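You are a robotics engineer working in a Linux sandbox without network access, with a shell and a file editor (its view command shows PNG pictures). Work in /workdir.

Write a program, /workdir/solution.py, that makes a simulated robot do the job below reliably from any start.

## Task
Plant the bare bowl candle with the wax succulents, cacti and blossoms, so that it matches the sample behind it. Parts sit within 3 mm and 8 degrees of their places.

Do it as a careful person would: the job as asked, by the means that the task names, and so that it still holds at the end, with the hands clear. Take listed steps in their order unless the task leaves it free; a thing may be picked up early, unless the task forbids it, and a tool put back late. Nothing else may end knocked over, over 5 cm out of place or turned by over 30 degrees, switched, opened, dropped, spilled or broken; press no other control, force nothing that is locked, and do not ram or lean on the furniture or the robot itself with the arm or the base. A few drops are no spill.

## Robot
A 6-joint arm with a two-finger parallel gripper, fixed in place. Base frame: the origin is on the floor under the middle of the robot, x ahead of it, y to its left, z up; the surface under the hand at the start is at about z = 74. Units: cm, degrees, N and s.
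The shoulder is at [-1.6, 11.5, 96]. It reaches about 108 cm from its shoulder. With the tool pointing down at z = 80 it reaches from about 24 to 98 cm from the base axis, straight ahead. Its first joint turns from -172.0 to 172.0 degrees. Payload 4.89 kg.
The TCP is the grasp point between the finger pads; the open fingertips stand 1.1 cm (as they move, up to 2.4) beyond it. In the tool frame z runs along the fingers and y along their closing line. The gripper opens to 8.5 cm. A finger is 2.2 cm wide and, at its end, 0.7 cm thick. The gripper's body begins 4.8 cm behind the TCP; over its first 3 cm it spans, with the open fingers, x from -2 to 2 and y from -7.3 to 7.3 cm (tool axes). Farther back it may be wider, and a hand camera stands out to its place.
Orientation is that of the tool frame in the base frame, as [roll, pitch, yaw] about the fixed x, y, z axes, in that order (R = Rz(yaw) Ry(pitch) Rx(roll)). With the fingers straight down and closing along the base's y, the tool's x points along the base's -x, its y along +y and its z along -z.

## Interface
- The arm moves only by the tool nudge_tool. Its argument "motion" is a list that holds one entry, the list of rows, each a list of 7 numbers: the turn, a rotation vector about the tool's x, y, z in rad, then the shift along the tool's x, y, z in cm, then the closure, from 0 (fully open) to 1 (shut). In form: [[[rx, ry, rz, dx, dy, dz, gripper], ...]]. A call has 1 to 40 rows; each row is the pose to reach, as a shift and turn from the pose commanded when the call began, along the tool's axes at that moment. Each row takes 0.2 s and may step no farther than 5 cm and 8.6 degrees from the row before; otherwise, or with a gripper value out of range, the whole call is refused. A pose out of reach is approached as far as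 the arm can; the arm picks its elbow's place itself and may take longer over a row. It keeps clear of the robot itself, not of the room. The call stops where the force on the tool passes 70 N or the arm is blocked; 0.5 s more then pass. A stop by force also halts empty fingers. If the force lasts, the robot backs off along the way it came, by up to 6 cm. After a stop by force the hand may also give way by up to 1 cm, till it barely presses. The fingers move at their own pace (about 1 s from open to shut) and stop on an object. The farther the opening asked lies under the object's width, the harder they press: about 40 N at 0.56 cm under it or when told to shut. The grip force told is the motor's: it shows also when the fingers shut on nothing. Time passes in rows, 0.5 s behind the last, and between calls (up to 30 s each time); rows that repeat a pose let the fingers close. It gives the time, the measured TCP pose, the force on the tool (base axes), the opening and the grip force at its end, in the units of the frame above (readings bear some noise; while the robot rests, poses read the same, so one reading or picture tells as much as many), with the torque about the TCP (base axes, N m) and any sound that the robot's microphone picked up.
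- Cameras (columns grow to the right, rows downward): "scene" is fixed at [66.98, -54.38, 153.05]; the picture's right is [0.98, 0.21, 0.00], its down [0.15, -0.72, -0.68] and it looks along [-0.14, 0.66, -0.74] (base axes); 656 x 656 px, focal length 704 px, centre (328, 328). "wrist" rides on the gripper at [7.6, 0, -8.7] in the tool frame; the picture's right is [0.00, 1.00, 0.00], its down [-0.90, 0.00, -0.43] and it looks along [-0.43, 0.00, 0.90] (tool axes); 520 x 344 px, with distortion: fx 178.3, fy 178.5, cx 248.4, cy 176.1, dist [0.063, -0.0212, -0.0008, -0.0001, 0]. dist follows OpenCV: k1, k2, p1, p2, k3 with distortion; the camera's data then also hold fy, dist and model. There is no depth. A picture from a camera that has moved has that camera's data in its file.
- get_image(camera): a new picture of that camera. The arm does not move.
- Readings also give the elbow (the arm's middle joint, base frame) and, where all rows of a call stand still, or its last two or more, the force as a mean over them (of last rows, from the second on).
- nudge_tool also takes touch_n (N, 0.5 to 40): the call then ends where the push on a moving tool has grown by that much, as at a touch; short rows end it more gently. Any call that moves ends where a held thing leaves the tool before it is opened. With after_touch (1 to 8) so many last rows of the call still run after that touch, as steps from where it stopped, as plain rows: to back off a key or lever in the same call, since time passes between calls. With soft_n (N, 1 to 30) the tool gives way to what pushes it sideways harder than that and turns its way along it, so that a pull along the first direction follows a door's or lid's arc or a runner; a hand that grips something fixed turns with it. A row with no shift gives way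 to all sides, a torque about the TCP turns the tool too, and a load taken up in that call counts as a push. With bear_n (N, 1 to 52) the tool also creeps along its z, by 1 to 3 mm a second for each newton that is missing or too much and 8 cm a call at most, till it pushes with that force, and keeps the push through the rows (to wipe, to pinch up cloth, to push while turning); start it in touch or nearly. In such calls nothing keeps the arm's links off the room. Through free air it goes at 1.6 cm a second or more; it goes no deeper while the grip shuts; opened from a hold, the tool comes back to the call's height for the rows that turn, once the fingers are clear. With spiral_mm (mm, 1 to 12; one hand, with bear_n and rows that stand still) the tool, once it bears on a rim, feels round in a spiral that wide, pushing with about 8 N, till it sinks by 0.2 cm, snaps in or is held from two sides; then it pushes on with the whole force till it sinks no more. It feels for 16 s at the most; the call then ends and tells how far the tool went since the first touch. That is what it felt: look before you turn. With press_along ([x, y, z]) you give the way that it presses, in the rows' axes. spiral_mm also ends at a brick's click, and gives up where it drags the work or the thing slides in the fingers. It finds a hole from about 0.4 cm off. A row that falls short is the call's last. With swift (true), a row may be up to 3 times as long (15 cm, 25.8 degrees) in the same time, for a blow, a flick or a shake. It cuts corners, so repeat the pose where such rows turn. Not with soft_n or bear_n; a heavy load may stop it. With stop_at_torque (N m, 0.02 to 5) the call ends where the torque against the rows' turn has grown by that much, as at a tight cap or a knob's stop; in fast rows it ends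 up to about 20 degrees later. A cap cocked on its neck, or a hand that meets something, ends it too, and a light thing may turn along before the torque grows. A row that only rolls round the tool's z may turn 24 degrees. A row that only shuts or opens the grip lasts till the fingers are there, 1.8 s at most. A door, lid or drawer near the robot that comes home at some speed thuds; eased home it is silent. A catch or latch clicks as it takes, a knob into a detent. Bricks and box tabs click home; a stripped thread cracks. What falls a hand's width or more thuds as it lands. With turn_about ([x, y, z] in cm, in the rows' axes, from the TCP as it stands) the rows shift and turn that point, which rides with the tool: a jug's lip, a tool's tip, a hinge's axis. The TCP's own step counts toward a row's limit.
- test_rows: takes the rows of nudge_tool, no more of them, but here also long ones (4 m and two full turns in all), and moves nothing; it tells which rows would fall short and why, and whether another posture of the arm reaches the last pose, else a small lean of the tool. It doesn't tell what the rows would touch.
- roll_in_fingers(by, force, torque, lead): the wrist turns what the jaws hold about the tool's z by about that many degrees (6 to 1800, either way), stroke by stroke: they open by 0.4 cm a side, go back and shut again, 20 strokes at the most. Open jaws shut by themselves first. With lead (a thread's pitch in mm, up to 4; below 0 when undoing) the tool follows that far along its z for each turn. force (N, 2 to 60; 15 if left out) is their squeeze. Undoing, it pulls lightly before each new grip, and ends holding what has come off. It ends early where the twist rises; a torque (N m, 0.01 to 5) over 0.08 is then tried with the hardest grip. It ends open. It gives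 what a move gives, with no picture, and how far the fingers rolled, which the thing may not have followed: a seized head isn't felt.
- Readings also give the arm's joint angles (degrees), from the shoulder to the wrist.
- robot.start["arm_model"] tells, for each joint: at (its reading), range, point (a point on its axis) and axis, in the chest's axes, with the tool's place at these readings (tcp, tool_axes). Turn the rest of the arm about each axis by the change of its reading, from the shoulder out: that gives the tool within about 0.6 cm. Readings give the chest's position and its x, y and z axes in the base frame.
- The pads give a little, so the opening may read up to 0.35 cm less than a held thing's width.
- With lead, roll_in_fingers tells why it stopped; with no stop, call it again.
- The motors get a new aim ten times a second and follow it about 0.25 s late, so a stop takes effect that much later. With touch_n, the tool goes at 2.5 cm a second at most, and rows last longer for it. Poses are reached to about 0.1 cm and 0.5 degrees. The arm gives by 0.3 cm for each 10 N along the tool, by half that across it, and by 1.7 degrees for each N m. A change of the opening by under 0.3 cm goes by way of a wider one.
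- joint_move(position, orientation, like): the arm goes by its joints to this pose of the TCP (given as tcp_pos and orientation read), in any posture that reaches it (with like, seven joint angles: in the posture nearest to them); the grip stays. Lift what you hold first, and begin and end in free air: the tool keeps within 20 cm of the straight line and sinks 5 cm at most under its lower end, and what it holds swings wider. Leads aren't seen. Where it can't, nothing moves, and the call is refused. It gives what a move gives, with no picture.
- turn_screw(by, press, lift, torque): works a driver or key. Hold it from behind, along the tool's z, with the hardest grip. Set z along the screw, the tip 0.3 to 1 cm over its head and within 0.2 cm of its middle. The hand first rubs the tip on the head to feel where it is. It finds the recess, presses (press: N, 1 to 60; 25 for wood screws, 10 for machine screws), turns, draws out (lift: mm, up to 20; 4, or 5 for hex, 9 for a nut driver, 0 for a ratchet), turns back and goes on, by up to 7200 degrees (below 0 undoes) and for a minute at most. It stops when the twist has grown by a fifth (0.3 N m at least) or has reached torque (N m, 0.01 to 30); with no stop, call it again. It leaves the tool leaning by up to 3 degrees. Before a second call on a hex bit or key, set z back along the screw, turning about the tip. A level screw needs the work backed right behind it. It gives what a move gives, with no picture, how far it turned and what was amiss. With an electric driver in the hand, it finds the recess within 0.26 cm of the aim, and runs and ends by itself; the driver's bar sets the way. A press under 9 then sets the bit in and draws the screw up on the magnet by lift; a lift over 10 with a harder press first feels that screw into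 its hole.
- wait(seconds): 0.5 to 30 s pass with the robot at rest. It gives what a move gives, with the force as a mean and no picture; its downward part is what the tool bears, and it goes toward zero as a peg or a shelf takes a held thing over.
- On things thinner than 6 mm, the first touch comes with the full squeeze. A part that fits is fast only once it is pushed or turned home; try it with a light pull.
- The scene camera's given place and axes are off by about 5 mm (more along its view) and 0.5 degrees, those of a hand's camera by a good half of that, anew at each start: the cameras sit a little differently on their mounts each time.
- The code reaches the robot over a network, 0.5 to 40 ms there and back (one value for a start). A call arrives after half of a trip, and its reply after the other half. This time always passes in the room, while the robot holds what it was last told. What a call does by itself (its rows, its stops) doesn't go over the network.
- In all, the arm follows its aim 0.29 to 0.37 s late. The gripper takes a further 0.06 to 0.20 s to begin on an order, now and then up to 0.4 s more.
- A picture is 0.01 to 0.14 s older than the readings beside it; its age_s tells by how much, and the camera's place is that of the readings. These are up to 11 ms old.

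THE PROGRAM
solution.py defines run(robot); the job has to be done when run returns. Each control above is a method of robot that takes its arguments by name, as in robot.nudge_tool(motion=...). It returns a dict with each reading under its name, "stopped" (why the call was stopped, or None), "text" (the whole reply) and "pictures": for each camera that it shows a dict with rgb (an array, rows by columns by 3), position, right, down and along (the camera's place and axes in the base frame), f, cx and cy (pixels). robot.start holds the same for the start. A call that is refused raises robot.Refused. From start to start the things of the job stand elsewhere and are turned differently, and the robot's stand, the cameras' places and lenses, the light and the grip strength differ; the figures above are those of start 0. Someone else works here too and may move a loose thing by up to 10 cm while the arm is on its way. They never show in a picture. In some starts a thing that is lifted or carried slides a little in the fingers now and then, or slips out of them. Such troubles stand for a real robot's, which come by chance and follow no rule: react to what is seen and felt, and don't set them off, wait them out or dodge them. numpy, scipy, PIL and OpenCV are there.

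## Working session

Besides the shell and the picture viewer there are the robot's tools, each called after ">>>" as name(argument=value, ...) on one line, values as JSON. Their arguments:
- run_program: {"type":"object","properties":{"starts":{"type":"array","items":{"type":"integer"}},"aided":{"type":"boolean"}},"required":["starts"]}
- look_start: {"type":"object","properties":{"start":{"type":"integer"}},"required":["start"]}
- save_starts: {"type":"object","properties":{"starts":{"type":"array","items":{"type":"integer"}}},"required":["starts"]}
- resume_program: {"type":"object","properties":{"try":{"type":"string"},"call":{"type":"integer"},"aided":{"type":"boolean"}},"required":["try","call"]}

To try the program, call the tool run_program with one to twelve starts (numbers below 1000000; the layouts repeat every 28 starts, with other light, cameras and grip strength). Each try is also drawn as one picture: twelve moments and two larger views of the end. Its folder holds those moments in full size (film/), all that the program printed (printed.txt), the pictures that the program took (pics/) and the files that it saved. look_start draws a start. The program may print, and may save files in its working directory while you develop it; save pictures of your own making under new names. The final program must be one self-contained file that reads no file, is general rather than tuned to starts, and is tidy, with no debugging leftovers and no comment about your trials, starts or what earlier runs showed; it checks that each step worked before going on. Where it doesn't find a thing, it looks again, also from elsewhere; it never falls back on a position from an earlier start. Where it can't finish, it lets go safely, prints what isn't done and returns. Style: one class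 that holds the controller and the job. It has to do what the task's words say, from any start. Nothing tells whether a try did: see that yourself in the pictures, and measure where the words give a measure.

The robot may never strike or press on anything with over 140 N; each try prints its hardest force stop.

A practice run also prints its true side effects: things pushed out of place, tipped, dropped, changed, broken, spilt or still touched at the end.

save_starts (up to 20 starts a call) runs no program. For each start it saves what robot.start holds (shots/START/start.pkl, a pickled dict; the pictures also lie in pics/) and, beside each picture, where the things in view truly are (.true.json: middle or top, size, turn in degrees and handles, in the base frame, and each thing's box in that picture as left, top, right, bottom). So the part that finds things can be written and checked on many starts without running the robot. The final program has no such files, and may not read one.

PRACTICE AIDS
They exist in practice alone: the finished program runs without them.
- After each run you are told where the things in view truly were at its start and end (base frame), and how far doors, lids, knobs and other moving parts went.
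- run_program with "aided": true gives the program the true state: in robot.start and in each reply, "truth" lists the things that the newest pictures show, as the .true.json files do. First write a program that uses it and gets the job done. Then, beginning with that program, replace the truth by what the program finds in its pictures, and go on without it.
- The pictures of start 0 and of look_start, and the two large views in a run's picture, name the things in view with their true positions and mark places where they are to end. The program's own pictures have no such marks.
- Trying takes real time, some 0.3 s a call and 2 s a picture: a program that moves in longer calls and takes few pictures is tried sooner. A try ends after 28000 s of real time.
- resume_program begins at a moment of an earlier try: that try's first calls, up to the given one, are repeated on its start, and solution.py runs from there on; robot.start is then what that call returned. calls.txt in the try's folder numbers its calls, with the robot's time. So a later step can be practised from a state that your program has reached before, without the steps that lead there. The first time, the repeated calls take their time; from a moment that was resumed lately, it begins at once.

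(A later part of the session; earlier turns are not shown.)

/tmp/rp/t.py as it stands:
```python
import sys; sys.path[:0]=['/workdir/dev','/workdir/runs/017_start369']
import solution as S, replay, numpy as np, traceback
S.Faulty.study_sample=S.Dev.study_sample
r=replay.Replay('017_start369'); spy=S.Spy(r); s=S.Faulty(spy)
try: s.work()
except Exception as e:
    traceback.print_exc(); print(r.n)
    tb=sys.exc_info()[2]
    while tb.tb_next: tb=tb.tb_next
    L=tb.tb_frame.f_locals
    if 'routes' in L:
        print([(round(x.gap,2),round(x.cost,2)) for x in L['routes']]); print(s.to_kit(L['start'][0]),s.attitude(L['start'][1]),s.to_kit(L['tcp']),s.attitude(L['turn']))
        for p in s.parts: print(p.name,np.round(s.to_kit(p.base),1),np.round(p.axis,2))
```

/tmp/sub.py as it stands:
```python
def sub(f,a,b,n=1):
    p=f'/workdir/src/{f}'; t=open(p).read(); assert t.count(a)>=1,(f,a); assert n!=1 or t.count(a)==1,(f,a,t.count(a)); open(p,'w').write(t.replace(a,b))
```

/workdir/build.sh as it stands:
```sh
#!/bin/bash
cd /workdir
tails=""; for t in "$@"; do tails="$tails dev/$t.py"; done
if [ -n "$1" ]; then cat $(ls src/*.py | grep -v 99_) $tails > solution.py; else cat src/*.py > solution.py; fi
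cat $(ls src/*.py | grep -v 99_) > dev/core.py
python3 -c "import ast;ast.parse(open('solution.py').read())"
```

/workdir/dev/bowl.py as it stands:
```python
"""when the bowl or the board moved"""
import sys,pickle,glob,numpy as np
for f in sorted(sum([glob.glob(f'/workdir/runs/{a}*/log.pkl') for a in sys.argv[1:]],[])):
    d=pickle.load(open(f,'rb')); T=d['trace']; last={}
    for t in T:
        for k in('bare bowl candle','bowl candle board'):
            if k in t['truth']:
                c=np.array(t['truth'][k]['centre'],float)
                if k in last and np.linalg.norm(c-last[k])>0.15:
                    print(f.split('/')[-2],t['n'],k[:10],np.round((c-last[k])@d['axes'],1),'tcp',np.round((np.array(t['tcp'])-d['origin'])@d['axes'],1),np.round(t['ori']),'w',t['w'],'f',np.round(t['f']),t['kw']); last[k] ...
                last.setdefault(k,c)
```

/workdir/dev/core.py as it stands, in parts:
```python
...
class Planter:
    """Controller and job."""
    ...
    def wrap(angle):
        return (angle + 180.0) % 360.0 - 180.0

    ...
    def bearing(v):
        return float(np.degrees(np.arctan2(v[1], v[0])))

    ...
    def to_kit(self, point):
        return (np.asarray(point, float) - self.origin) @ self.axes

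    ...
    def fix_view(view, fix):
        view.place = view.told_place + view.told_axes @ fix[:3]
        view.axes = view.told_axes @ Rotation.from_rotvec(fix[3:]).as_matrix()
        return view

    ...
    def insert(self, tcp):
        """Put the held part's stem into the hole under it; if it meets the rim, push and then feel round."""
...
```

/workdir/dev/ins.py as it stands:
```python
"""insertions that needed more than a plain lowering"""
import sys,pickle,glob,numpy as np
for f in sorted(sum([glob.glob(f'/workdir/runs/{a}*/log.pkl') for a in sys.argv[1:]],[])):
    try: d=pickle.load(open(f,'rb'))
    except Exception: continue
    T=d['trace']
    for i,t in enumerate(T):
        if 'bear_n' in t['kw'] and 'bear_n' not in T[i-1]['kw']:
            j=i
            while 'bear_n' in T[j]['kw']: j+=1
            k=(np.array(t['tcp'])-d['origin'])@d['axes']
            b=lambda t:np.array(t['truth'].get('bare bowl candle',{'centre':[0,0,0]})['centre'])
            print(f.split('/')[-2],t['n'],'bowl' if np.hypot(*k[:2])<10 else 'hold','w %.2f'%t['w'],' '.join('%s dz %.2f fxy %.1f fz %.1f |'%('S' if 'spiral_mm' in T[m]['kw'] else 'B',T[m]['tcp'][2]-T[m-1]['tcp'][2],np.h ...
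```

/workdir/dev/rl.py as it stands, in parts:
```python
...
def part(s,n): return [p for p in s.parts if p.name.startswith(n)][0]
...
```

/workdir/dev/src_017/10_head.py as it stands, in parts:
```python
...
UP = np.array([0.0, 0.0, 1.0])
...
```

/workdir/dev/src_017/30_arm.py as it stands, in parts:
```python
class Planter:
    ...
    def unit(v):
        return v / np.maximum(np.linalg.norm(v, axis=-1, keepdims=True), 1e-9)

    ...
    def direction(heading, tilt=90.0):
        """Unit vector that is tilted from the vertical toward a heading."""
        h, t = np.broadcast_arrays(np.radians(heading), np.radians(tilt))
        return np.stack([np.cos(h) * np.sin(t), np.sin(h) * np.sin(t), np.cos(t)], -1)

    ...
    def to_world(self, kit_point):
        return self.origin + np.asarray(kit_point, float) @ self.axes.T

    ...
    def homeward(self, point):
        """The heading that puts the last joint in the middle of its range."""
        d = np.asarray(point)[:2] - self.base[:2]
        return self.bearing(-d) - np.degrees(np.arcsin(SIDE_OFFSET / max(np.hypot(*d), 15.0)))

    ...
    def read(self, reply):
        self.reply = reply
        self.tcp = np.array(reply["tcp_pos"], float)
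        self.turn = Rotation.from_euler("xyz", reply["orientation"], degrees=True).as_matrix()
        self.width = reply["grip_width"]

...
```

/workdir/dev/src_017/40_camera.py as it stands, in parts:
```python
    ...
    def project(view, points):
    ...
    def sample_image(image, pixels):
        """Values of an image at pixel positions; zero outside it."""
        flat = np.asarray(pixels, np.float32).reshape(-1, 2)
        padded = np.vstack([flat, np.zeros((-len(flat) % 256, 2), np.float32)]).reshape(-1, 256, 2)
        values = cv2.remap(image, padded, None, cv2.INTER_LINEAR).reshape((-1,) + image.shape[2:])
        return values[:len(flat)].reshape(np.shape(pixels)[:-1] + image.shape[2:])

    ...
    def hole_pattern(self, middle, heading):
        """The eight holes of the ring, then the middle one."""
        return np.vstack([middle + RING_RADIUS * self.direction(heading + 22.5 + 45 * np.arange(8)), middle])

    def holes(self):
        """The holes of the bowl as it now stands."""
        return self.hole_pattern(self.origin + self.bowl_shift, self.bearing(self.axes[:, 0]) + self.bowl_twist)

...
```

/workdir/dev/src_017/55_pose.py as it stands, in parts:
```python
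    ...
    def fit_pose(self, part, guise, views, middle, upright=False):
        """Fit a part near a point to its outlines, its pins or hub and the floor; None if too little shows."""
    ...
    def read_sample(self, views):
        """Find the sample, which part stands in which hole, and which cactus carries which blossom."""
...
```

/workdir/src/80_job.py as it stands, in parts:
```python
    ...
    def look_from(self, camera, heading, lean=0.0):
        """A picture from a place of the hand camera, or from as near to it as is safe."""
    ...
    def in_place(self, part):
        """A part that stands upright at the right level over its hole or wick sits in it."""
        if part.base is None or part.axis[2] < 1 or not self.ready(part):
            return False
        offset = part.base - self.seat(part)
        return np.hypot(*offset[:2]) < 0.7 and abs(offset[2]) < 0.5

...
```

View /tmp/yaw.png

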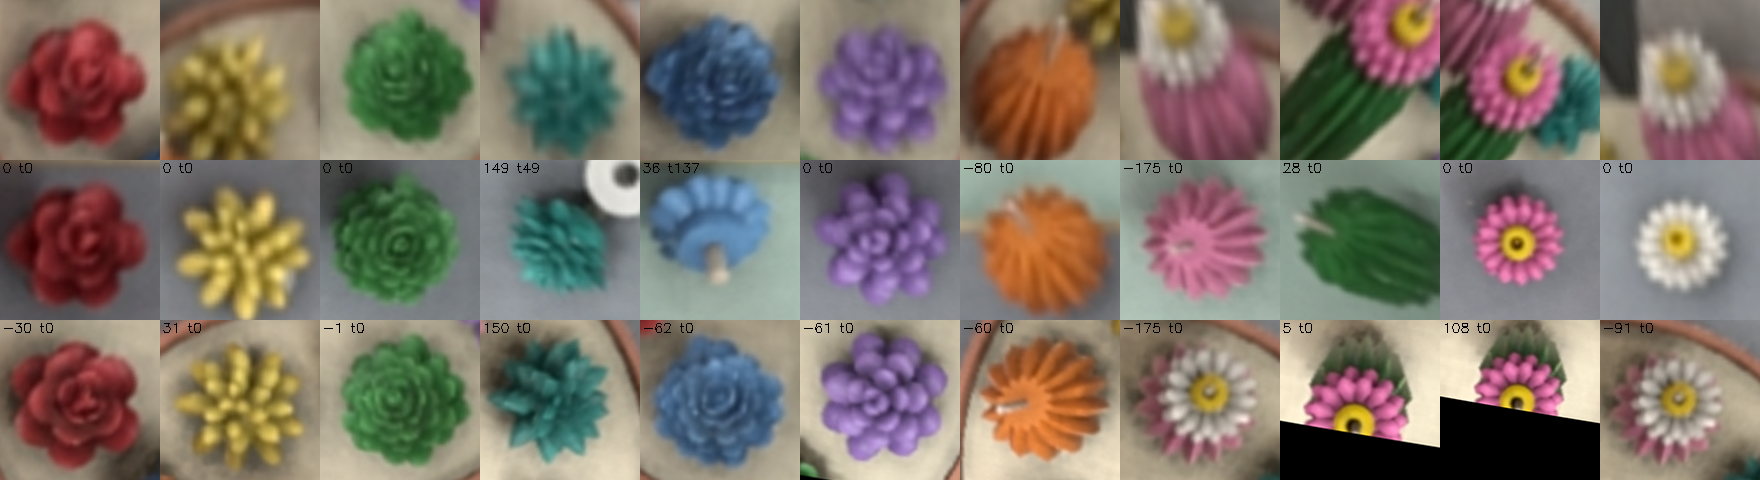

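```bash
cd /workdir; ./build.sh; cat > dev/yawds.py <<'E'
"""dataset for the turn of parts about their own axes"""
import sys,pickle,json,glob; sys.path.insert(0,'/workdir/dev')
from core import *
from PIL import Image
class R: pass
def load(run):
    L=pickle.load(open(f'/workdir/runs/{run}/log.pkl','rb'))
    r=R(); r.start=pickle.load(open('/workdir/shots/0/start.pkl','rb')); s=Planter(r)
    s.origin,s.axes,s.camera_fix,s.gains=L['origin'],L['axes'],L['fix'],L['gains']
    pics=[p for p in sorted(glob.glob(f'/workdir/runs/{run}/pics/*.png')) if '/000_' not in p]
    byn={int(p.split('/')[-1].split('_')[0]):p for p in pics}
    V=[]
    for v in L['views']:
        v=Record(**v); v.maps=None; v.blobs={}
        v.rgb=np.array(Image.open(byn[v.n]).convert('RGB')) if v.n in byn else (cv2.imdecode(v.rgb,1) if v.rgb.ndim<3 else v.rgb)
        if v.on_hand: s.fix_view(v,s.camera_fix); V.append(v)
    return s,V,L
E
cat > /tmp/y2.py <<'E'
import sys; sys.path.insert(0,'/workdir/dev')
from yawds import *
for run in sorted(glob.glob('/workdir/runs/01[2367]_*')):
    run=run.split('/')[-1]
    try: s,V,L=load(run)
    except Exception as e: print(run,'X',type(e)); continue
    print(run,len(V),[tuple(np.round(s.to_kit(v.place)).astype(int).tolist()) for v in V[5:7]],np.round(s.to_kit(L['sample']['middle']),1),round(s.wrap(L['sample']['heading']-s.bearing(s.axes[:,0])),1),'blur %.0f'%cv2.Laplacian(V[6].rgb.mean(2),6).std())
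E
python3 /tmp/y2.py
```

```text
012_start1 X <class 'FileNotFoundError'>
012_start10 X <class 'FileNotFoundError'>
012_start11 X <class 'FileNotFoundError'>
012_start13 X <class 'FileNotFoundError'>
012_start15 X <class 'FileNotFoundError'>
012_start17 X <class 'FileNotFoundError'>
012_start2 X <class 'FileNotFoundError'>
012_start5 X <class 'FileNotFoundError'>
012_start6 X <class 'FileNotFoundError'>
012_start7 X <class 'FileNotFoundError'>
012_start8 X <class 'FileNotFoundError'>
012_start9 X <class 'FileNotFoundError'>
013_start116 X <class 'FileNotFoundError'>
013_start130 X <class 'FileNotFoundError'>
013_start131 X <class 'FileNotFoundError'>
013_start133 X <class 'FileNotFoundError'>
013_start134 X <class 'FileNotFoundError'>
013_start136 X <class 'FileNotFoundError'>
013_start137 X <class 'FileNotFoundError'>
013_start139 X <class 'FileNotFoundError'>
016_start330 240 [(13, -10, 27), (13, 12, 27)] [26.5  0.9  3.1] 3.0 blur 10
016_start333 280 [(13, -10, 27), (13, 12, 27)] [25.7  4.4  3.1] -6.1 blur 8
016_start338 231 [(12, -9, 26), (13, 12, 27)] [25.3  0.6  3.1] 5.5 blur 6
016_start341 174 [(14, -10, 27), (13, 12, 27)] [25.5 -2.2  3.1] -1.0 blur 12
016_start344 209 [(13, -10, 27), (13, 12, 27)] [24.5  3.3  3.1] -2.6 blur 10
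016_start345 447 [(13, -10, 27), (13, 12, 26)] [26.  -0.3  3.1] 1.0 blur 11
016_start346 214 [(13, -10, 27), (13, 12, 27)] [26.4 -1.2  3.1] 0.7 blur 6
016_start347 150 [(13, -10, 27), (13, 12, 27)] [25.1 -1.3  3.1] -5.7 blur 9
017_start358 124 [(13, -10, 26), (13, 12, 26)] [26.5  1.   3.1] 3.2 blur 7
017_start361 134 [(13, -10, 27), (13, 12, 27)] [25.7  4.1  3.1] -6.4 blur 9
017_start366 204 [(11, -10, 27), (13, 12, 28)] [25.3  0.6  3.1] 5.5 blur 9
017_start369 99 [(13, -10, 27), (13, 12, 27)] [25.5 -2.3  3.1] -1.0 blur 8
017_start372 311 [(13, -10, 27), (13, 12, 27)] [24.5  3.5  3.1] -2.6 blur 7
017_start373 256 [(13, -10, 27), (13, 12, 27)] [26.  -0.2  3.1] 0.8 blur 8
017_start374 194 [(13, -10, 26), (13, 12, 27)] [26.4 -1.3  3.1] 0.6 blur 7
017_start375 182 [(13, -10, 27), (13, 12, 27)] [25.  -1.1  3.1] -5.4 blur 16
```

```bash
cd /workdir; cat > /tmp/y3.py <<'E'
import sys; sys.path.insert(0,'/workdir/dev')
from yawds import *
cases=[]
for run in sorted(glob.glob('/workdir/runs/01[67]_*')):
    run=run.split('/')[-1]
    s,V,L=load(run); s.read_sample(V[5:7]); holes=s.hole_pattern(s.sample.middle,s.sample.heading)
    lines=open(f'/workdir/runs/{run}/log.txt').read().split('\n')
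    for p in s.parts:
        if not p.kind.stem: continue
        sb=holes[p.hole]; pose=s.fit_pose(p,p.guise,V[5:15],sb+UP*p.kind.top/2,upright=True)
        for l in lines:
            if 'seen '+p.name in l and 'UNSEEN' not in l and 'tilt 0 err' in l and 'true tilt 0' in l:
                n=int(l.split()[0]); base=s.to_world(json.loads(l[l.index('['):l.index(']')+1]))
                if np.hypot(*s.to_kit(base)[:2])<10: continue
                vs=[v for v in V if n-7<v.n<=n][-3:]; t=vs[-1].truth[p.name]
                cases.append(Record(run=run,name=p.name,kind=p.kind.name,sb=sb,sb2=pose and pose.base,sv=V[5:7],sv2=V[7:15],base=base,vs=vs,head=s.sample.heading,yaw=t['yaw'],outline=p.guise.outline,colour=p.colour,gains=s.gains))
    for v in V: v.maps=None; v.blobs={}; v.truth=None
pickle.dump(cases,open('/tmp/yawcases.pkl','wb')); print(len(cases))
E
python3 /tmp/y3.py; cat > /tmp/y4.py <<'E'
import sys; sys.path.insert(0,'/workdir/dev')
from yawds import *
from collections import defaultdict
C=pickle.load(open('/tmp/yawcases.pkl','rb'))
r=R(); r.start=pickle.load(open('/workdir/shots/0/start.pkl','rb')); s=Planter(r)
ANG=np.arange(0,360,2.)
from scipy.ndimage import gaussian_filter1d as gf
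def surface(c):
    if c.kind=='succulent': rr=np.linspace(0.4,1.8,10); return rr,np.interp(rr,(0,0.76,1.75),(2.1,2.05,1.0))
    if c.kind=='ball cactus': rr=np.linspace(0.9,1.8,10); return rr,np.interp(rr,(0.7,1.45,1.8),(3.0,2.55,1.6))
    rr=np.linspace(0.7,1.45,10); return rr,np.interp(rr,(0.7,1.5),(6.2,5.2))
def tex(c,base,views):
    rr,hh=surface(c); P=base+rr[:,None,None]*s.direction(ANG)[None]+hh[:,None,None]*UP
    N=s.unit(P-(base+UP*(hh.min()-0.6)))
    acc=0;W=1e-3
    for v in views:
        px=s.project(v,P); rgb=s.sample_image(v.rgb.astype(np.float32),px); g=np.log(rgb.mean(-1)+12)
        g=g-gf(g,9,axis=1,mode='wrap')
        w=np.clip((N*s.unit(v.place-P)).sum(-1)-0.2,0,1)**2*(rgb.max(-1)>0)*(20/np.linalg.norm(v.place-base))**2
        acc=acc+w*np.tanh(g/0.15); W=W+w
    return acc/np.sqrt(W)
def match(a,b):
    return np.fft.irfft((np.fft.rfft(a)*np.conj(np.fft.rfft(b))).sum(0))/np.sqrt((a**2).sum()*(b**2).sum())
res=defaultdict(list)
for c in C:
    sh=[np.array([x,y,0]) for x in (-.15,0,.15) for y in (-.15,0,.15)]
    a=tex(c,c.base,c.vs); cc=np.max([match(a,tex(c,(c.sb if c.sb2 is None else c.sb2)+d,c.sv)) for d in sh],0)
    est=ANG[cc.argmax()]; true=c.yaw+90-c.head
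    res[c.name].append((int(s.wrap(est-true)),round(cc.max(),2)))
for k,v in res.items(): print(k,[e for e,_ in v],'corr %.2f'%np.mean([q for _,q in v]))
E
python3 /tmp/y4.py
```

```text
Traceback (most recent call last):
  File "/tmp/y3.py", line 6, in <module>
    s,V,L=load(run); s.read_sample(V[5:7]); holes=s.hole_pattern(s.sample.middle,s.sample.heading)
                                                                 ^^^^^^^^^^^^^^^
AttributeError: 'NoneType' object has no attribute 'middle'
Traceback (most recent call last):
  File "/tmp/y4.py", line 4, in <module>
    C=pickle.load(open('/tmp/yawcases.pkl','rb'))
                  ~~~~^^^^^^^^^^^^^^^^^^^^^^^^^^
FileNotFoundError: [Errno 2] No such file or directory: '/tmp/yawcases.pkl'
```

```bash
cd /workdir; python3 - <<'E'
t=open('/tmp/y3.py').read()
t=t.replace("s.read_sample(V[5:7]);","ok=s.read_sample(V[5:7]); ok or print(run,'read failed',[v.n for v in V[:12]],[np.round(s.to_kit(v.place)).tolist() for v in V[4:10]]); ok or s.read_sample(V[5:9]);")
open('/tmp/y3.py','w').write(t)
E
python3 /tmp/y3.py; python3 /tmp/y4.py
```

```text
016_start330 read failed [3, 5, 7, 9, 11, 13, 15, 17, 19, 21, 23, 25] [[-19.0, 0.0, 16.0], [13.0, -10.0, 27.0], [13.0, 12.0, 27.0], [3.0, 12.0, 22.0], [3.0, 32.0, 22.0], [-15.0, 32.0, 22.0]]Traceback (most recent call last):
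  File "/tmp/y3.py", line 6, in <module>
    s,V,L=load(run); ok=s.read_sample(V[5:7]); ok or print(run,'read failed',[v.n for v in V[:12]],[np.round(s.to_kit(v.place)).tolist() for v in V[4:10]]); ok or s.read_sample(V[5:9]); holes=s.hole_pattern(s.sample.middle,s.sample.heading)
                                                                                                                                                                                                               ^^^^^^^^^^^^^^^
AttributeError: 'NoneType' object has no attribute 'middle'
Traceback (most recent call last):
  File "/tmp/y4.py", line 4, in <module>
    C=pickle.load(open('/tmp/yawcases.pkl','rb'))
                  ~~~~^^^^^^^^^^^^^^^^^^^^^^^^^^
FileNotFoundError: [Errno 2] No such file or directory: '/tmp/yawcases.pkl'
```

```bash
cd /workdir; ls runs/016_start330/pics | grep png | head -12 | tr '\n' ' '; ls runs/017_start366/pics | grep png | head -12 | tr '\n' ' '; head -14 runs/016_start330/calls.txt | tr '\n' ';'; df -h /workdir | tail -1
```

```text
000_scene.png 000_wrist.png 001_scene.png 003_wrist.png 006_wrist.png 008_wrist.png 011_wrist.png 013_wrist.png 016_wrist.png 018_wrist.png 021_wrist.png 023_wrist.png 000_scene.png 000_wrist.png 001_scene.png 003_wrist.png 006_wrist.png 008_wrist.png 011_wrist.png 013_wrist.png 016_wrist.png 018_wrist.png 021_wrist.png 023_wrist.png 1 0.1 s get_image;2 2.8 s nudge_tool;3 2.8 s get_image;4 6.2 s nudge_tool;5 6.2 s get_image;6 9.1 s nudge_tool;7 9.1 s get_image;8 12.9 s nudge_tool;9 12.9 s get_image;10 15.8 s nudge_tool;11 15.9 s get_image;12 19.4 s nudge_tool;13 19.5 s get_image;14 21.8 s nudge_tool;/dev/vda        252G  3.5G   78G   5% /
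```

```bash
cd /workdir; python3 - <<'E'
t=open('dev/yawds.py').read()
t=t.replace("    byn={int(p.split('/')[-1].split('_')[0]):p for p in pics}\n","    assert len(pics)==len(L['views']),(len(pics),len(L['views']))\n    byn={v['n']:p for v,p in zip(L['views'],pics)}\n")
open('dev/yawds.py','w').write(t)
E
python3 /tmp/y3.py; python3 /tmp/y4.py
```

```text
145
red succulent [3, 4, 1, -4, 5, 0, 0, 2, 7, 0, 1, 0, 5, 1, -1, 2] corr 0.42
green succulent [1, 0, 1, -2, -2, 0, -1, -35, 3, 0, -2, -2, 0, 0, 0, -122] corr 0.36
teal succulent [5, 3, -153, -48, 0, 164, -55, 168, -2, 7, -144, -146, 1, -3, 38, -1] corr 0.30
blue succulent [0, -2, 0, 0, 0, 23, 151, 0, 0, 1, 0, 2, 0, 1, -1, 0, 0] corr 0.37
purple succulent [0, 0, 0, 0, 0, -110, 0, -1, 1, -2, 0, 0, 0, 0, -1, 0] corr 0.73
orange ball cactus [-52, 153, 21, -49, 74, -66, 75, 75, -54, 129, 75, -125, -29, -53, 79, 75] corr 0.55
pink ball cactus [-30, 153, 128, -47, -102, -169, -82, 74, -79, 1, 4, 98, -51, -154, -26, 49, 132] corr 0.35
green column cactus [38, 85, -32, 78, 76, -83, 28, 93, 40, 80, -86, -6, -59, -93, -56, 67, 22] corr 0.35
yellow succulent [-2, 0, 0, -2, 0, -2, 0, -4, 1, -2, 0, -1, -1, -1] corr 0.52
```

```bash
cd /workdir; cat > dev/top_views.py <<'E'

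class Faulty(Dev):
    """Takes extra pictures from straight above the sample and the upright parts."""
    def study_sample(self):
        views = super().study_sample(); m = self.sample.middle
        for a in (45, 135, 225, 315):
            at = m + 5 * self.direction(self.sample.heading + a) + 16 * UP
            v = self.look_from(at, self.homeward(m) + 140, -10); self.L('TOP sample', r2(self.to_kit(v.place) - self.to_kit(m)), self.reply['joint angles'])
        return views
    def find(self, part):
        ok = super().find(part)
        if ok and part.axis[2] == 1 and not self.in_place(part):
            at = part.base + (part.kind.top + 12) * UP
            v = self.look_from(at, self.homeward(at)); self.L('TOP', part.name, r2(self.to_kit(part.base)), r2(v.place - part.base))
        return ok
E
./build.sh logrun top_views
```

```text
(no output)
```

>>> run_program(starts=[400,401,402,403,404,405,406,407,408,409,410,411], aided=true)

```text
start 400: the program ran to its end; ended at 635 s after 408 calls; force stops 0; side effects: none; picture: runs/019_start400/film.png
truly, at the start (base frame, cm): green wax succulent middle [68.6, -17.5, 76.7], turned -58.0 degrees; purple wax succulent middle [63.3, 21.0, 77.0], turned -90.0 degrees; teal wax succulent middle [63.3, -22.0, 77.0], turned -90.0 degrees; pink wax ball cactus middle [46.9, 0.9, 77.0], turned -52.0 degrees; yellow wax succulent middle [55.3, 21.0, 77.0], turned -90.0 degrees; orange wax ball cactus middle [55.1, -29.8, 77.9], turned 173.0 degrees; red wax succulent middle [71.3, 30.0, 77.1], turned -90.0 degrees; blue wax succulent middle [55.3, -13.0, 77.1], turned -90.0 degrees; green wax column cactus middle [78.8, 34.1, 78.6], turned -77.0 degrees; pink wax blossom middle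 [71.3, 21.0, 76.7], turned -90.0 degrees; white wax blossom middle [55.3, -22.0, 76.7], turned -90.0 degrees; bare bowl candle middle [62.8, 4.0, 77.3], turned -90.0 degrees; bowl candle board middle [62.3, 4.0, 75.4], turned -90.0 degrees
truly, at the end (base frame, cm): green wax succulent middle [56.7, 1.5, 79.8], turned -103.0 degrees; purple wax succulent middle [60.3, -2.1, 79.7], turned -127.0 degrees; teal wax succulent middle [65.3, -2.1, 79.7], turned -120.0 degrees; pink wax ball cactus middle [68.9, 1.5, 81.0], turned -128.0 degrees; yellow wax succulent middle [69.0, 6.5, 79.7], turned -120.0 degrees; orange wax ball cactus middle [65.4, 10.2, 81.0], turned -92.0 degrees; red wax succulent middle [60.3, 10.1, 79.8], turned -119.0 degrees; blue wax succulent middle [56.7, 6.5, 79.8], turned -105.0 degrees; green wax column cactus middle [62.8, 4.0, 82.6], turned -103.0 degrees; pink wax blossom middle [62.8, 4.0, 85.9], turned -83.0 degrees; white wax blossom middle [68.9, 1.4, 82.7], turned -84.0 degrees; bare bowl candle middle [62.8, 4.0, 77.3], turned -90.0 degrees; bowl candle board middle [62.3, 4.0, 75.4], turned -90.0 degrees
All parts are planted as in the sample.

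start 401: the program ran to its end; ended at 601 s after 369 calls; force stops 0; side effects: none; picture: runs/019_start401/film.png
truly, at the start (base frame, cm): green wax succulent middle [63.3, -13.0, 77.1], turned -90.0 degrees; purple wax succulent middle [63.3, 21.0, 77.0], turned -90.0 degrees; teal wax succulent middle [65.6, -20.3, 76.2], turned -19.0 degrees; pink wax ball cactus middle [80.2, 24.8, 77.0], turned -113.0 degrees; yellow wax succulent middle [55.3, 21.0, 77.0], turned -90.0 degrees; orange wax ball cactus middle [71.1, -25.5, 77.9], turned -34.0 degrees; red wax succulent middle [73.3, 26.2, 76.7], turned -95.0 degrees; blue wax succulent middle [55.3, -13.0, 77.1], turned -90.0 degrees; green wax column cactus middle [60.1, 30.6, 76.4], turned -177.0 degrees; pink wax blossom middle [71.3, 21.0, 76.7], turned -90.0 degrees; white wax blossom middle [55.3, -22.0, 76.7], turned -90.0 degrees; bare bowl candle middle [62.8, 4.0, 77.3], turned -90.0 degrees; bowl candle board middle [62.3, 4.0, 75.4], turned -90.0 degrees
truly, at the end (base frame, cm): green wax succulent middle [56.7, 1.5, 79.8], turned -59.0 degrees; purple wax succulent middle [60.3, -2.2, 79.7], turned -59.0 degrees; teal wax succulent middle [65.3, -2.1, 79.7], turned -90.0 degrees; pink wax ball cactus middle [68.9, 1.4, 81.0], turned -174.0 degrees; yellow wax succulent middle [68.9, 6.5, 79.7], turned -119.0 degrees; orange wax ball cactus middle [65.3, 10.1, 81.0], turned 41.0 degrees; red wax succulent middle [60.4, 10.1, 79.8], turned -81.0 degrees; blue wax succulent middle [56.7, 6.5, 79.8], turned -89.0 degrees; green wax column cactus middle [62.9, 3.9, 82.6], turned 110.0 degrees; pink wax blossom middle [62.9, 3.9, 85.9], turned -86.0 degrees;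 white wax blossom middle [68.9, 1.3, 82.7], turned -85.0 degrees; bare bowl candle middle [62.8, 4.0, 77.3], turned -90.0 degrees; bowl candle board middle [62.3, 4.0, 75.4], turned -90.0 degrees
All parts are planted as in the sample.

start 402: the program ran to its end; ended at 550 s after 344 calls; force stops 0; side effects: none; picture: runs/019_start402/film.png
truly, at the start (base frame, cm): green wax succulent middle [63.3, -13.0, 77.1], turned -90.0 degrees; purple wax succulent middle [63.3, 21.0, 77.0], turned -90.0 degrees; teal wax succulent middle [63.3, -22.0, 77.0], turned -90.0 degrees; pink wax ball cactus middle [52.6, 33.5, 77.9], turned -169.0 degrees; yellow wax succulent middle [57.0, 23.3, 76.2], turned 176.0 degrees; orange wax ball cactus middle [66.0, -31.3, 77.0], turned 101.0 degrees; red wax succulent middle [71.3, 30.0, 77.1], turned -90.0 degrees; blue wax succulent middle [55.3, -13.0, 77.1], turned -90.0 degrees; green wax column cactus middle [47.0, 26.5, 78.6], turned 147.0 degrees; pink wax blossom middle [71.3, 21.0, 76.7], turned -90.0 degrees; white wax blossom middle [55.3, -22.0, 76.7], turned -90.0 degrees; bare bowl candle middle [62.8, 4.0, 77.3], turned -90.0 degrees; bowl candle board middle [62.3, 4.0, 75.4], turned -90.0 degrees; sample bowl candle middle [89.2, 2.7, 81.7], turned -89.0 degrees
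truly, at the end (base frame, cm): green wax succulent middle [56.7, 1.5, 79.8], turned -59.0 degrees; purple wax succulent middle [60.3, -2.0, 79.7], turned -45.0 degrees; teal wax succulent middle [65.3, -2.1, 79.7], turned -106.0 degrees; pink wax ball cactus middle [68.9, 1.5, 81.0], turned 177.0 degrees; yellow wax succulent middle [68.9, 6.6, 79.7], turned 135.0 degrees; orange wax ball cactus middle [65.4, 10.1, 81.0], turned 146.0 degrees; red wax succulent middle [60.3, 10.1, 79.8], turned -149.0 degrees; blue wax succulent middle [56.7, 6.5, 79.8], turned -105.0 degrees; green wax column cactus middle [62.8, 4.0, 82.6], turned 122.0 degrees; pink wax blossom middle [62.8, 3.9, 85.9], turned -101.0 degrees; white wax blossom middle [68.9, 1.4, 82.7], turned -56.0 degrees; bare bowl candle middle [62.8, 4.0, 77.3], turned -90.0 degrees; bowl candle board middle [62.3, 4.0, 75.4], turned -90.0 degrees
All parts are planted as in the sample.

start 403: the program ran to its end; ended at 728 s after 441 calls; force stops 0; side effects: none; picture: runs/019_start403/film.png
truly, at the start (base frame, cm): green wax succulent middle [68.9, -18.5, 76.7], turned -32.0 degrees; purple wax succulent middle [68.3, 21.0, 77.0], turned -90.0 degrees; teal wax succulent middle [65.1, -28.1, 76.6], turned -131.0 degrees; pink wax ball cactus middle [57.4, 30.7, 77.9], turned -11.0 degrees; yellow wax succulent middle [60.3, 21.0, 77.0], turned -90.0 degrees; orange wax ball cactus middle [81.5, -21.6, 77.0], turned -163.0 degrees; red wax succulent middle [76.3, 30.0, 77.1], turned -90.0 degrees; blue wax succulent middle [60.3, -13.0, 77.1], turned -90.0 degrees; green wax column cactus middle [84.5, 19.7, 78.6], turned 172.0 degrees; pink wax blossom middle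 [76.3, 21.0, 76.7], turned -90.0 degrees; white wax blossom middle [60.3, -22.0, 76.7], turned -90.0 degrees; bare bowl candle middle [67.8, 4.0, 77.3], turned -90.0 degrees
truly, at the end (base frame, cm): green wax succulent middle [61.7, 1.5, 79.8], turned 121.0 degrees; purple wax succulent middle [65.3, -2.0, 79.7], turned -30.0 degrees; teal wax succulent middle [70.3, -2.1, 79.7], turned 119.0 degrees; pink wax ball cactus middle [74.0, 1.5, 81.0], turned -38.0 degrees; yellow wax succulent middle [74.0, 6.5, 79.7], turned -75.0 degrees; orange wax ball cactus middle [70.4, 10.1, 81.0], turned -134.0 degrees; red wax succulent middle [65.4, 10.1, 79.8], turned -149.0 degrees; blue wax succulent middle [61.8, 6.5, 79.8], turned -120.0 degrees; green wax column cactus middle [67.9, 4.0, 82.6], turned 161.0 degrees; pink wax blossom middle [67.9, 4.1, 85.9], turned -117.0 degrees; white wax blossom middle [73.9, 1.4, 82.7], turned -73.0 degrees; bare bowl candle middle [67.8, 4.0, 77.3], turned -90.0 degrees; bowl candle board middle [67.3, 4.0, 75.4], turned -90.0 degrees
All parts are planted as in the sample.

start 404: the program ran to its end; ended at 609 s after 385 calls; force stops 0; side effects: none; picture: runs/019_start404/film.png
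truly, at the start (base frame, cm): green wax succulent middle [63.3, -8.0, 77.1], turned -90.0 degrees; purple wax succulent middle [63.3, 26.0, 77.0], turned -90.0 degrees; teal wax succulent middle [63.3, -17.0, 77.0], turned -90.0 degrees; pink wax ball cactus middle [64.6, 42.2, 76.4], turned 62.0 degrees; yellow wax succulent middle [57.6, 27.6, 76.2], turned 111.0 degrees; orange wax ball cactus middle [72.7, -18.7, 77.9], turned 72.0 degrees; red wax succulent middle [71.3, 35.0, 77.1], turned -90.0 degrees; blue wax succulent middle [55.3, -8.0, 77.1], turned -90.0 degrees; green wax column cactus middle [46.0, 23.6, 78.6], turned 118.0 degrees; pink wax blossom middle [71.3, 26.0, 76.7], turned -90.0 degrees; white wax blossom middle [55.3, -17.0, 76.7], turned -90.0 degrees
truly, at the end (base frame, cm): green wax succulent middle [56.8, 6.5, 79.8], turned -60.0 degrees; purple wax succulent middle [60.3, 2.9, 79.7], turned -43.0 degrees; teal wax succulent middle [65.3, 2.9, 79.7], turned -106.0 degrees; pink wax ball cactus middle [68.9, 6.4, 81.0], turned 135.0 degrees; yellow wax succulent middle [69.0, 11.5, 79.7], turned 102.0 degrees; orange wax ball cactus middle [65.3, 15.2, 81.0], turned 148.0 degrees; red wax succulent middle [60.3, 15.1, 79.8], turned -149.0 degrees; blue wax succulent middle [56.7, 11.6, 79.8], turned -105.0 degrees; green wax column cactus middle [62.8, 9.0, 82.6], turned 103.0 degrees; pink wax blossom middle [62.7, 9.0, 85.9], turned -111.0 degrees; white wax blossom middle [69.0, 6.4, 82.7], turned -57.0 degrees; bare bowl candle middle [62.8, 9.0, 77.3], turned -90.0 degrees; bowl candle board middle [62.3, 9.0, 75.4], turned -90.0 degrees
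All parts are planted as in the sample.

start 405: the program ran to its end; ended at 678 s after 407 calls; force stops 0; side effects: none; picture: runs/019_start405/film.png
truly, at the start (base frame, cm): green wax succulent middle [64.4, -10.7, 76.2], turned -45.0 degrees; purple wax succulent middle [65.0, 23.7, 76.2], turned 48.0 degrees; teal wax succulent middle [63.3, -17.0, 77.0], turned -90.0 degrees; pink wax ball cactus middle [47.1, 31.9, 77.0], turned -54.0 degrees; yellow wax succulent middle [58.1, 26.3, 76.2], turned -160.0 degrees; orange wax ball cactus middle [47.7, -2.7, 77.0], turned -97.0 degrees; red wax succulent middle [69.5, 31.8, 76.7], turned 69.0 degrees; blue wax succulent middle [55.3, -8.0, 77.1], turned -90.0 degrees; green wax column cactus middle [63.1, 41.7, 76.4], turned -111.0 degrees; pink wax blossom middle [71.3, 26.0, 76.7], turned -90.0 degrees; white wax blossom middle [55.3, -17.0, 76.7], turned -90.0 degrees; bare bowl candle middle [62.8, 9.0, 77.3], turned -90.0 degrees; bowl candle board middle [62.3, 9.0, 75.4], turned -90.0 degrees
truly, at the end (base frame, cm): green wax succulent middle [56.8, 6.5, 79.8], turned 14.0 degrees; purple wax succulent middle [60.4, 2.9, 79.7], turned -71.0 degrees; teal wax succulent middle [65.4, 2.9, 79.7], turned -120.0 degrees; pink wax ball cactus middle [68.9, 6.6, 81.0], turned -8.0 degrees; yellow wax succulent middle [68.9, 11.6, 79.7], turned 163.0 degrees; orange wax ball cactus middle [65.4, 15.2, 81.0], turned -98.0 degrees; red wax succulent middle [60.3, 15.2, 79.8], turned -22.0 degrees; blue wax succulent middle [56.7, 11.6, 79.8], turned -90.0 degrees; green wax column cactus middle [62.9, 9.0, 82.6], turned -51.0 degrees; pink wax blossom middle [62.9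, 9.1, 85.9], turned -90.0 degrees; white wax blossom middle [68.9, 6.6, 82.7], turned -70.0 degrees; bare bowl candle middle [62.8, 9.0, 77.3], turned -90.0 degrees; bowl candle board middle [62.3, 9.0, 75.4], turned -90.0 degrees
All parts are planted as in the sample.

start 406: the program ran to its end; ended at 673 s after 407 calls; force stops 0; side effects: none; picture: runs/019_start406/film.png
truly, at the start (base frame, cm): green wax succulent middle [68.3, -28.0, 77.1], turned -90.0 degrees; purple wax succulent middle [68.3, 6.0, 77.0], turned -90.0 degrees; teal wax succulent middle [68.3, -37.0, 77.0], turned -90.0 degrees; pink wax ball cactus middle [85.8, 16.5, 77.0], turned -140.0 degrees; yellow wax succulent middle [60.3, 6.0, 77.0], turned -90.0 degrees; orange wax ball cactus middle [81.0, -28.6, 77.0], turned 4.0 degrees; red wax succulent middle [74.6, 11.1, 76.7], turned 31.0 degrees; blue wax succulent middle [65.8, -22.4, 76.7], turned -55.0 degrees; green wax column cactus middle [64.8, 19.7, 76.4], turned -58.0 degrees; pink wax blossom middle [76.3, 6.0, 76.7], turned -90.0 degrees; white wax blossom middle [60.3, -37.0, 76.7], turned -90.0 degrees
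truly, at the end (base frame, cm): green wax succulent middle [61.8, -13.5, 79.8], turned -75.0 degrees; purple wax succulent middle [65.3, -17.1, 79.7], turned -81.0 degrees; teal wax succulent middle [70.3, -17.1, 79.7], turned -100.0 degrees; pink wax ball cactus middle [73.9, -13.4, 81.0], turned -93.0 degrees; yellow wax succulent middle [74.0, -8.4, 79.7], turned -60.0 degrees; orange wax ball cactus middle [70.4, -4.9, 81.0], turned 22.0 degrees; red wax succulent middle [65.3, -4.9, 79.8], turned -74.0 degrees; blue wax succulent middle [61.7, -8.4, 79.8], turned -56.0 degrees; green wax column cactus middle [67.8, -10.9, 82.6], turned -158.0 degrees; pink wax blossom middle [67.8, -10.8, 85.9], turned -154.0 degrees; white wax blossom middle [74.0, -13.5, 82.7], turned -83.0 degrees; bare bowl candle middle [67.8, -11.0, 77.3], turned -90.0 degrees; bowl candle board middle [67.3, -11.0, 75.4], turned -90.0 degrees
All parts are planted as in the sample.

start 407: the program ran to its end; ended at 583 s after 368 calls; force stops 0; side effects: none; picture: runs/019_start407/film.png
truly, at the start (base frame, cm): green wax succulent middle [63.3, -18.0, 77.1], turned -90.0 degrees; purple wax succulent middle [63.8, 18.8, 76.2], turned -76.0 degrees; teal wax succulent middle [63.3, -27.0, 77.0], turned -90.0 degrees; pink wax ball cactus middle [68.6, 34.8, 77.0], turned 154.0 degrees; yellow wax succulent middle [55.3, 15.9, 77.0], turned -90.0 degrees; orange wax ball cactus middle [75.7, -15.9, 77.0], turned -89.0 degrees; red wax succulent middle [71.3, 25.0, 77.1], turned -90.0 degrees; blue wax succulent middle [55.3, -18.0, 77.1], turned -90.0 degrees; green wax column cactus middle [54.0, 19.7, 76.4], turned 70.0 degrees; pink wax blossom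 middle [71.3, 16.0, 76.7], turned -90.0 degrees; white wax blossom middle [55.3, -27.0, 76.7], turned -90.0 degrees; bare bowl candle middle [62.8, -1.0, 77.3], turned -90.0 degrees; bowl candle board middle [62.3, -1.0, 75.4], turned -90.0 degrees; sample bowl candle middle [89.2, 5.2, 81.7], turned -88.0 degrees
truly, at the end (base frame, cm): green wax succulent middle [56.7, -3.6, 79.8], turned -46.0 degrees; purple wax succulent middle [60.3, -7.2, 79.7], turned 90.0 degrees; teal wax succulent middle [65.3, -7.2, 79.7], turned -104.0 degrees; pink wax ball cactus middle [68.9, -3.6, 81.0], turned -177.0 degrees; yellow wax succulent middle [68.9, 1.5, 79.7], turned -166.0 degrees; orange wax ball cactus middle [65.3, 5.0, 81.0], turned -85.0 degrees; red wax succulent middle [60.3, 5.1, 79.8], turned -119.0 degrees; blue wax succulent middle [56.7, 1.4, 79.8], turned -90.0 degrees; green wax column cactus middle [62.8, -1.1, 82.6], turned 154.0 degrees; pink wax blossom middle [62.7, -1.1, 85.9], turned -101.0 degrees; white wax blossom middle [68.9, -3.7, 82.7], turned -72.0 degrees; bare bowl candle middle [62.8, -1.1, 77.3], turned -90.0 degrees; bowl candle board middle [62.3, -1.0, 75.4], turned -90.0 degrees
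All parts are planted as in the sample.

start 408: the program ran to its end; ended at 556 s after 352 calls; force stops 0; side effects: none; picture: runs/019_start408/film.png
truly, at the start (base frame, cm): green wax succulent middle [73.3, -43.0, 77.1], turned -90.0 degrees; purple wax succulent middle [70.8, -9.9, 76.2], turned 140.0 degrees; teal wax succulent middle [73.3, -52.0, 77.0], turned -90.0 degrees; pink wax ball cactus middle [68.7, 7.0, 77.9], turned -26.0 degrees; yellow wax succulent middle [65.3, -9.0, 77.0], turned -90.0 degrees; orange wax ball cactus middle [83.8, -47.7, 77.9], turned 121.0 degrees; red wax succulent middle [81.3, 0.0, 77.1], turned -90.0 degrees; blue wax succulent middle [65.3, -43.0, 77.1], turned -90.0 degrees; green wax column cactus middle [57.3, -23.4, 78.6], turned 60.0 degrees; pink wax blossom middle [81.3, -9.0, 76.7], turned -90.0 degrees; white wax blossom middle [65.3, -52.0, 76.7], turned -90.0 degrees
truly, at the end (base frame, cm): green wax succulent middle [66.7, -28.6, 79.8], turned -44.0 degrees; purple wax succulent middle [70.2, -32.1, 79.7], turned 85.0 degrees; teal wax succulent middle [75.3, -32.1, 79.7], turned -120.0 degrees; pink wax ball cactus middle [78.9, -28.6, 81.0], turned -70.0 degrees; yellow wax succulent middle [78.9, -23.5, 79.7], turned -89.0 degrees; orange wax ball cactus middle [75.3, -19.9, 81.0], turned -172.0 degrees; red wax succulent middle [70.3, -19.9, 79.8], turned -119.0 degrees; blue wax succulent middle [66.7, -23.5, 79.8], turned -104.0 degrees; green wax column cactus middle [72.8, -26.0, 82.6], turned 72.0 degrees; pink wax blossom middle [72.8, -26.1, 85.9], turned -120.0 degrees; white wax blossom middle [78.9, -28.7, 82.7], turned -92.0 degrees; bare bowl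 candle middle [72.8, -26.0, 77.3], turned -90.0 degrees; bowl candle board middle [72.3, -26.0, 75.4], turned -90.0 degrees
All parts are planted as in the sample.

start 409: the program ran to its end; ended at 608 s after 372 calls; force stops 0; side effects: none; picture: runs/019_start409/film.png
truly, at the start (base frame, cm): green wax succulent middle [73.3, -23.0, 77.1], turned -90.0 degrees; purple wax succulent middle [73.3, 11.0, 77.0], turned -90.0 degrees; teal wax succulent middle [73.3, -32.0, 77.0], turned -90.0 degrees; pink wax ball cactus middle [90.5, 19.1, 77.0], turned 132.0 degrees; yellow wax succulent middle [65.3, 11.0, 77.0], turned -90.0 degrees; orange wax ball cactus middle [84.3, -24.4, 77.9], turned 141.0 degrees; red wax succulent middle [81.1, 14.4, 76.7], turned 148.0 degrees; blue wax succulent middle [65.3, -23.0, 77.1], turned -90.0 degrees; green wax column cactus middle [58.8, 17.7, 78.6], turned -118.0 degrees; pink wax blossom middle [81.3, 10.9, 76.7], turned -89.0 degrees; white wax blossom middle [65.3, -32.0, 76.7], turned -90.0 degrees
truly, at the end (base frame, cm): green wax succulent middle [66.7, -8.5, 79.8], turned -59.0 degrees; purple wax succulent middle [70.3, -12.1, 79.7], turned -45.0 degrees; teal wax succulent middle [75.3, -12.1, 79.7], turned -105.0 degrees; pink wax ball cactus middle [78.9, -8.6, 81.0], turned 88.0 degrees; yellow wax succulent middle [78.9, -3.5, 79.7], turned -90.0 degrees; orange wax ball cactus middle [75.4, 0.1, 81.0], turned -144.0 degrees; red wax succulent middle [70.3, 0.1, 79.8], turned 91.0 degrees; blue wax succulent middle [66.8, -3.5, 79.8], turned -90.0 degrees; green wax column cactus middle [72.8, -6.1, 82.6], turned -140.0 degrees; pink wax blossom middle [72.8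, -6.0, 85.9], turned -82.0 degrees; white wax blossom middle [78.9, -8.6, 82.7], turned -83.0 degrees; bare bowl candle middle [72.8, -6.0, 77.3], turned -90.0 degrees; bowl candle board middle [72.3, -6.0, 75.4], turned -90.0 degrees
All parts are planted as in the sample.

start 410: the program ran to its end; ended at 661 s after 401 calls; force stops 0; side effects: none; picture: runs/019_start410/film.png
truly, at the start (base frame, cm): green wax succulent middle [68.3, -3.0, 77.1], turned -90.0 degrees; purple wax succulent middle [68.3, 31.0, 77.0], turned -90.0 degrees; teal wax succulent middle [68.3, -12.0, 77.0], turned -90.0 degrees; pink wax ball cactus middle [48.8, 29.4, 75.7], turned -58.0 degrees; yellow wax succulent middle [60.3, 31.0, 77.0], turned -90.0 degrees; orange wax ball cactus middle [75.2, -13.6, 77.9], turned 68.0 degrees; red wax succulent middle [76.3, 40.0, 77.1], turned -90.0 degrees; blue wax succulent middle [60.3, -3.0, 77.1], turned -90.0 degrees; green wax column cactus middle [80.8, 33.9, 78.6], turned 106.0 degrees; pink wax blossom middle [76.3, 31.0, 76.7], turned -90.0 degrees; white wax blossom middle [60.3, -12.0, 76.7], turned -90.0 degrees
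truly, at the end (base frame, cm): green wax succulent middle [61.7, 11.5, 79.8], turned -75.0 degrees; purple wax succulent middle [65.3, 7.9, 79.7], turned -60.0 degrees; teal wax succulent middle [70.4, 7.9, 79.7], turned -120.0 degrees; pink wax ball cactus middle [73.9, 11.5, 81.0], turned -75.0 degrees; yellow wax succulent middle [73.9, 16.5, 79.7], turned -120.0 degrees; orange wax ball cactus middle [70.3, 20.1, 81.0], turned 83.0 degrees; red wax succulent middle [65.3, 20.1, 79.8], turned -149.0 degrees; blue wax succulent middle [61.7, 16.6, 79.8], turned -120.0 degrees; green wax column cactus middle [67.8, 14.0, 82.6], turned 92.0 degrees; pink wax blossom middle [67.8, 14.0, 85.9], turned -15.0 degrees; white wax blossom middle [73.8, 11.5, 82.7], turned -60.0 degrees; bare bowl candle middle [67.8, 14.0, 77.3], turned -90.0 degrees; bowl candle board middle [67.3, 14.0, 75.4], turned -90.0 degrees
All parts are planted as in the sample.

start 411: the program ran to its end; ended at 561 s after 345 calls; force stops 0; side effects: none; picture: runs/019_start411/film.png
truly, at the start (base frame, cm): green wax succulent middle [68.3, -23.0, 77.1], turned -90.0 degrees; purple wax succulent middle [68.3, 11.0, 77.0], turned -90.0 degrees; teal wax succulent middle [68.3, -32.0, 77.0], turned -90.0 degrees; pink wax ball cactus middle [54.6, 26.2, 77.9], turned -37.0 degrees; yellow wax succulent middle [57.5, 11.8, 76.2], turned 106.0 degrees; orange wax ball cactus middle [51.4, -23.5, 77.0], turned 83.0 degrees; red wax succulent middle [76.3, 20.0, 77.1], turned -90.0 degrees; blue wax succulent middle [60.3, -23.0, 77.1], turned -90.0 degrees; green wax column cactus middle [84.7, 10.2, 78.6], turned 66.0 degrees; pink wax blossom middle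 [76.3, 11.0, 76.7], turned -90.0 degrees; white wax blossom middle [60.3, -32.0, 76.7], turned -90.0 degrees
truly, at the end (base frame, cm): green wax succulent middle [61.7, -8.6, 79.8], turned -75.0 degrees; purple wax succulent middle [65.3, -12.2, 79.7], turned -83.0 degrees; teal wax succulent middle [70.3, -12.2, 79.7], turned -120.0 degrees; pink wax ball cactus middle [73.9, -8.6, 81.0], turned -7.0 degrees; yellow wax succulent middle [73.9, -3.5, 79.7], turned 121.0 degrees; orange wax ball cactus middle [70.4, 0.0, 81.0], turned 87.0 degrees; red wax succulent middle [65.3, 0.0, 79.8], turned -121.0 degrees; blue wax succulent middle [61.7, -3.5, 79.8], turned -41.0 degrees; green wax column cactus middle [67.8, -6.1, 82.6], turned 43.0 degrees; pink wax blossom middle [67.9, -6.1, 85.9], turned -118.0 degrees; white wax blossom middle [73.9, -8.7, 82.7], turned -97.0 degrees; bare bowl candle middle [67.8, -6.0, 77.3], turned -90.0 degrees; bowl candle board middle [67.3, -6.0, 75.4], turned -90.0 degrees
All parts are planted as in the sample.
```

```bash
cd /workdir; ls runs | tail -14 | tr '\n' ' '; ls /tmp/sub.py; grep -h "TOP sample" runs/019_start40[089]/log.txt | cut -c1-130; grep -h "TOP [a-z]* [a-z]* *[a-z]* \[" runs/019_start408/log.txt | grep -v sample| cut -c1-120; python3 dev/bowl.py 019; python3 dev/ins.py 019 | awk '{n=gsub(/\|/,"|"); c[n]++} END {for(k in c) print k,c[k]}'
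```

```text
017_start374 017_start375 019_start400 019_start401 019_start402 019_start403 019_start404 019_start405 019_start406 019_start407 019_start408 019_start409 019_start410 019_start411 /tmp/sub.py
  17    27 TOP sample [3.53, 3.27, 20.33] [3.4, 46.2, 0.0, 57.7, 110.6, 97.4, -132.5]
  19    29 TOP sample [-3.59, 3.44, 16.47] [3.9, 38.5, 0.0, 77.4, 122.4, 97.4, -132.5]
  21    31 TOP sample [-3.87, -3.79, 20.39] [-2.0, 34.1, 0.0, 78.7, 120.1, 96.7, -138.4]
  23    32 TOP sample [3.26, -4.02, 20.43] [-2.0, 43.8, 0.0, 61.9, 113.0, 96.7, -138.4]
  19    32 TOP sample [0.64, 3.42, 18.91] [-16.8, 68.4, 0.0, 18.3, 93.6, 97.2, -133.9]
  21    34 TOP sample [-3.41, 3.34, 17.05] [-17.6, 57.8, 0.0, 41.8, 106.6, 97.1, -134.7]
  23    36 TOP sample [-3.86, -3.57, 20.77] [-22.1, 58.9, 0.0, 34.3, 100.8, 96.6, -139.2]
  25    38 TOP sample [-1.07, -3.02, 21.22] [-21.0, 67.2, 0.0, 17.5, 92.0, 96.8, -137.6]
  19    32 TOP sample [2.28, 3.52, 19.91] [0.6, 65.7, 0.0, 22.0, 94.6, 97.4, -133.4]
  21    34 TOP sample [-3.76, 3.09, 16.83] [0.4, 52.9, 0.0, 51.5, 111.2, 97.4, -133.7]
  23    37 TOP sample [-3.14, -3.89, 20.79] [-4.6, 50.9, 0.0, 49.5, 107.7, 96.6, -139.1]
  25    39 TOP sample [2.93, -3.33, 20.9] [-3.9, 65.4, 0.0, 21.3, 94.1, 96.7, -137.9]
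  49    72 TOP red succulent [8.69, 25.92, -2.7] [-0.17, -0.07, 14.4]
  74   112 TOP yellow succulent [-7.41, 17.09, -2.7] [-0.35, 0.13, 16.38]
  99   152 TOP green succulent [0.43, -17.06, -2.7] [-0.31, 0.23, 15.13]
 123   190 TOP teal succulent [0.36, -26.01, -2.7] [-1.77, 1.52, 14.3]
 146   226 TOP blue succulent [-7.57, -16.96, -2.7] [-0.08, 0.41, 14.41]
 193   305 TOP purple succulent [0.68, 16.95, -2.7] [-0.46, 0.16, 15.37]
 216   342 TOP orange ball cactus [10.87, -21.76, -3.1] [-7.11, 4.51, 15.08]
 240   380 TOP pink ball cactus [-3.86, 32.98, -3.1] [-0.38, 0.16, 15.12]
 263   417 TOP green column cactus [-15.49, 2.67, -4.0] [-0.44, 0.33, 19.25]
 292   461 TOP pink blossom [8.65, 16.91, -2.9] [-0.31, 0.05, 13.74]
 322   507 TOP white blossom [-7.65, -26.0, -2.9] [-0.15, 0.33, 12.98]
1 61
2 11
```

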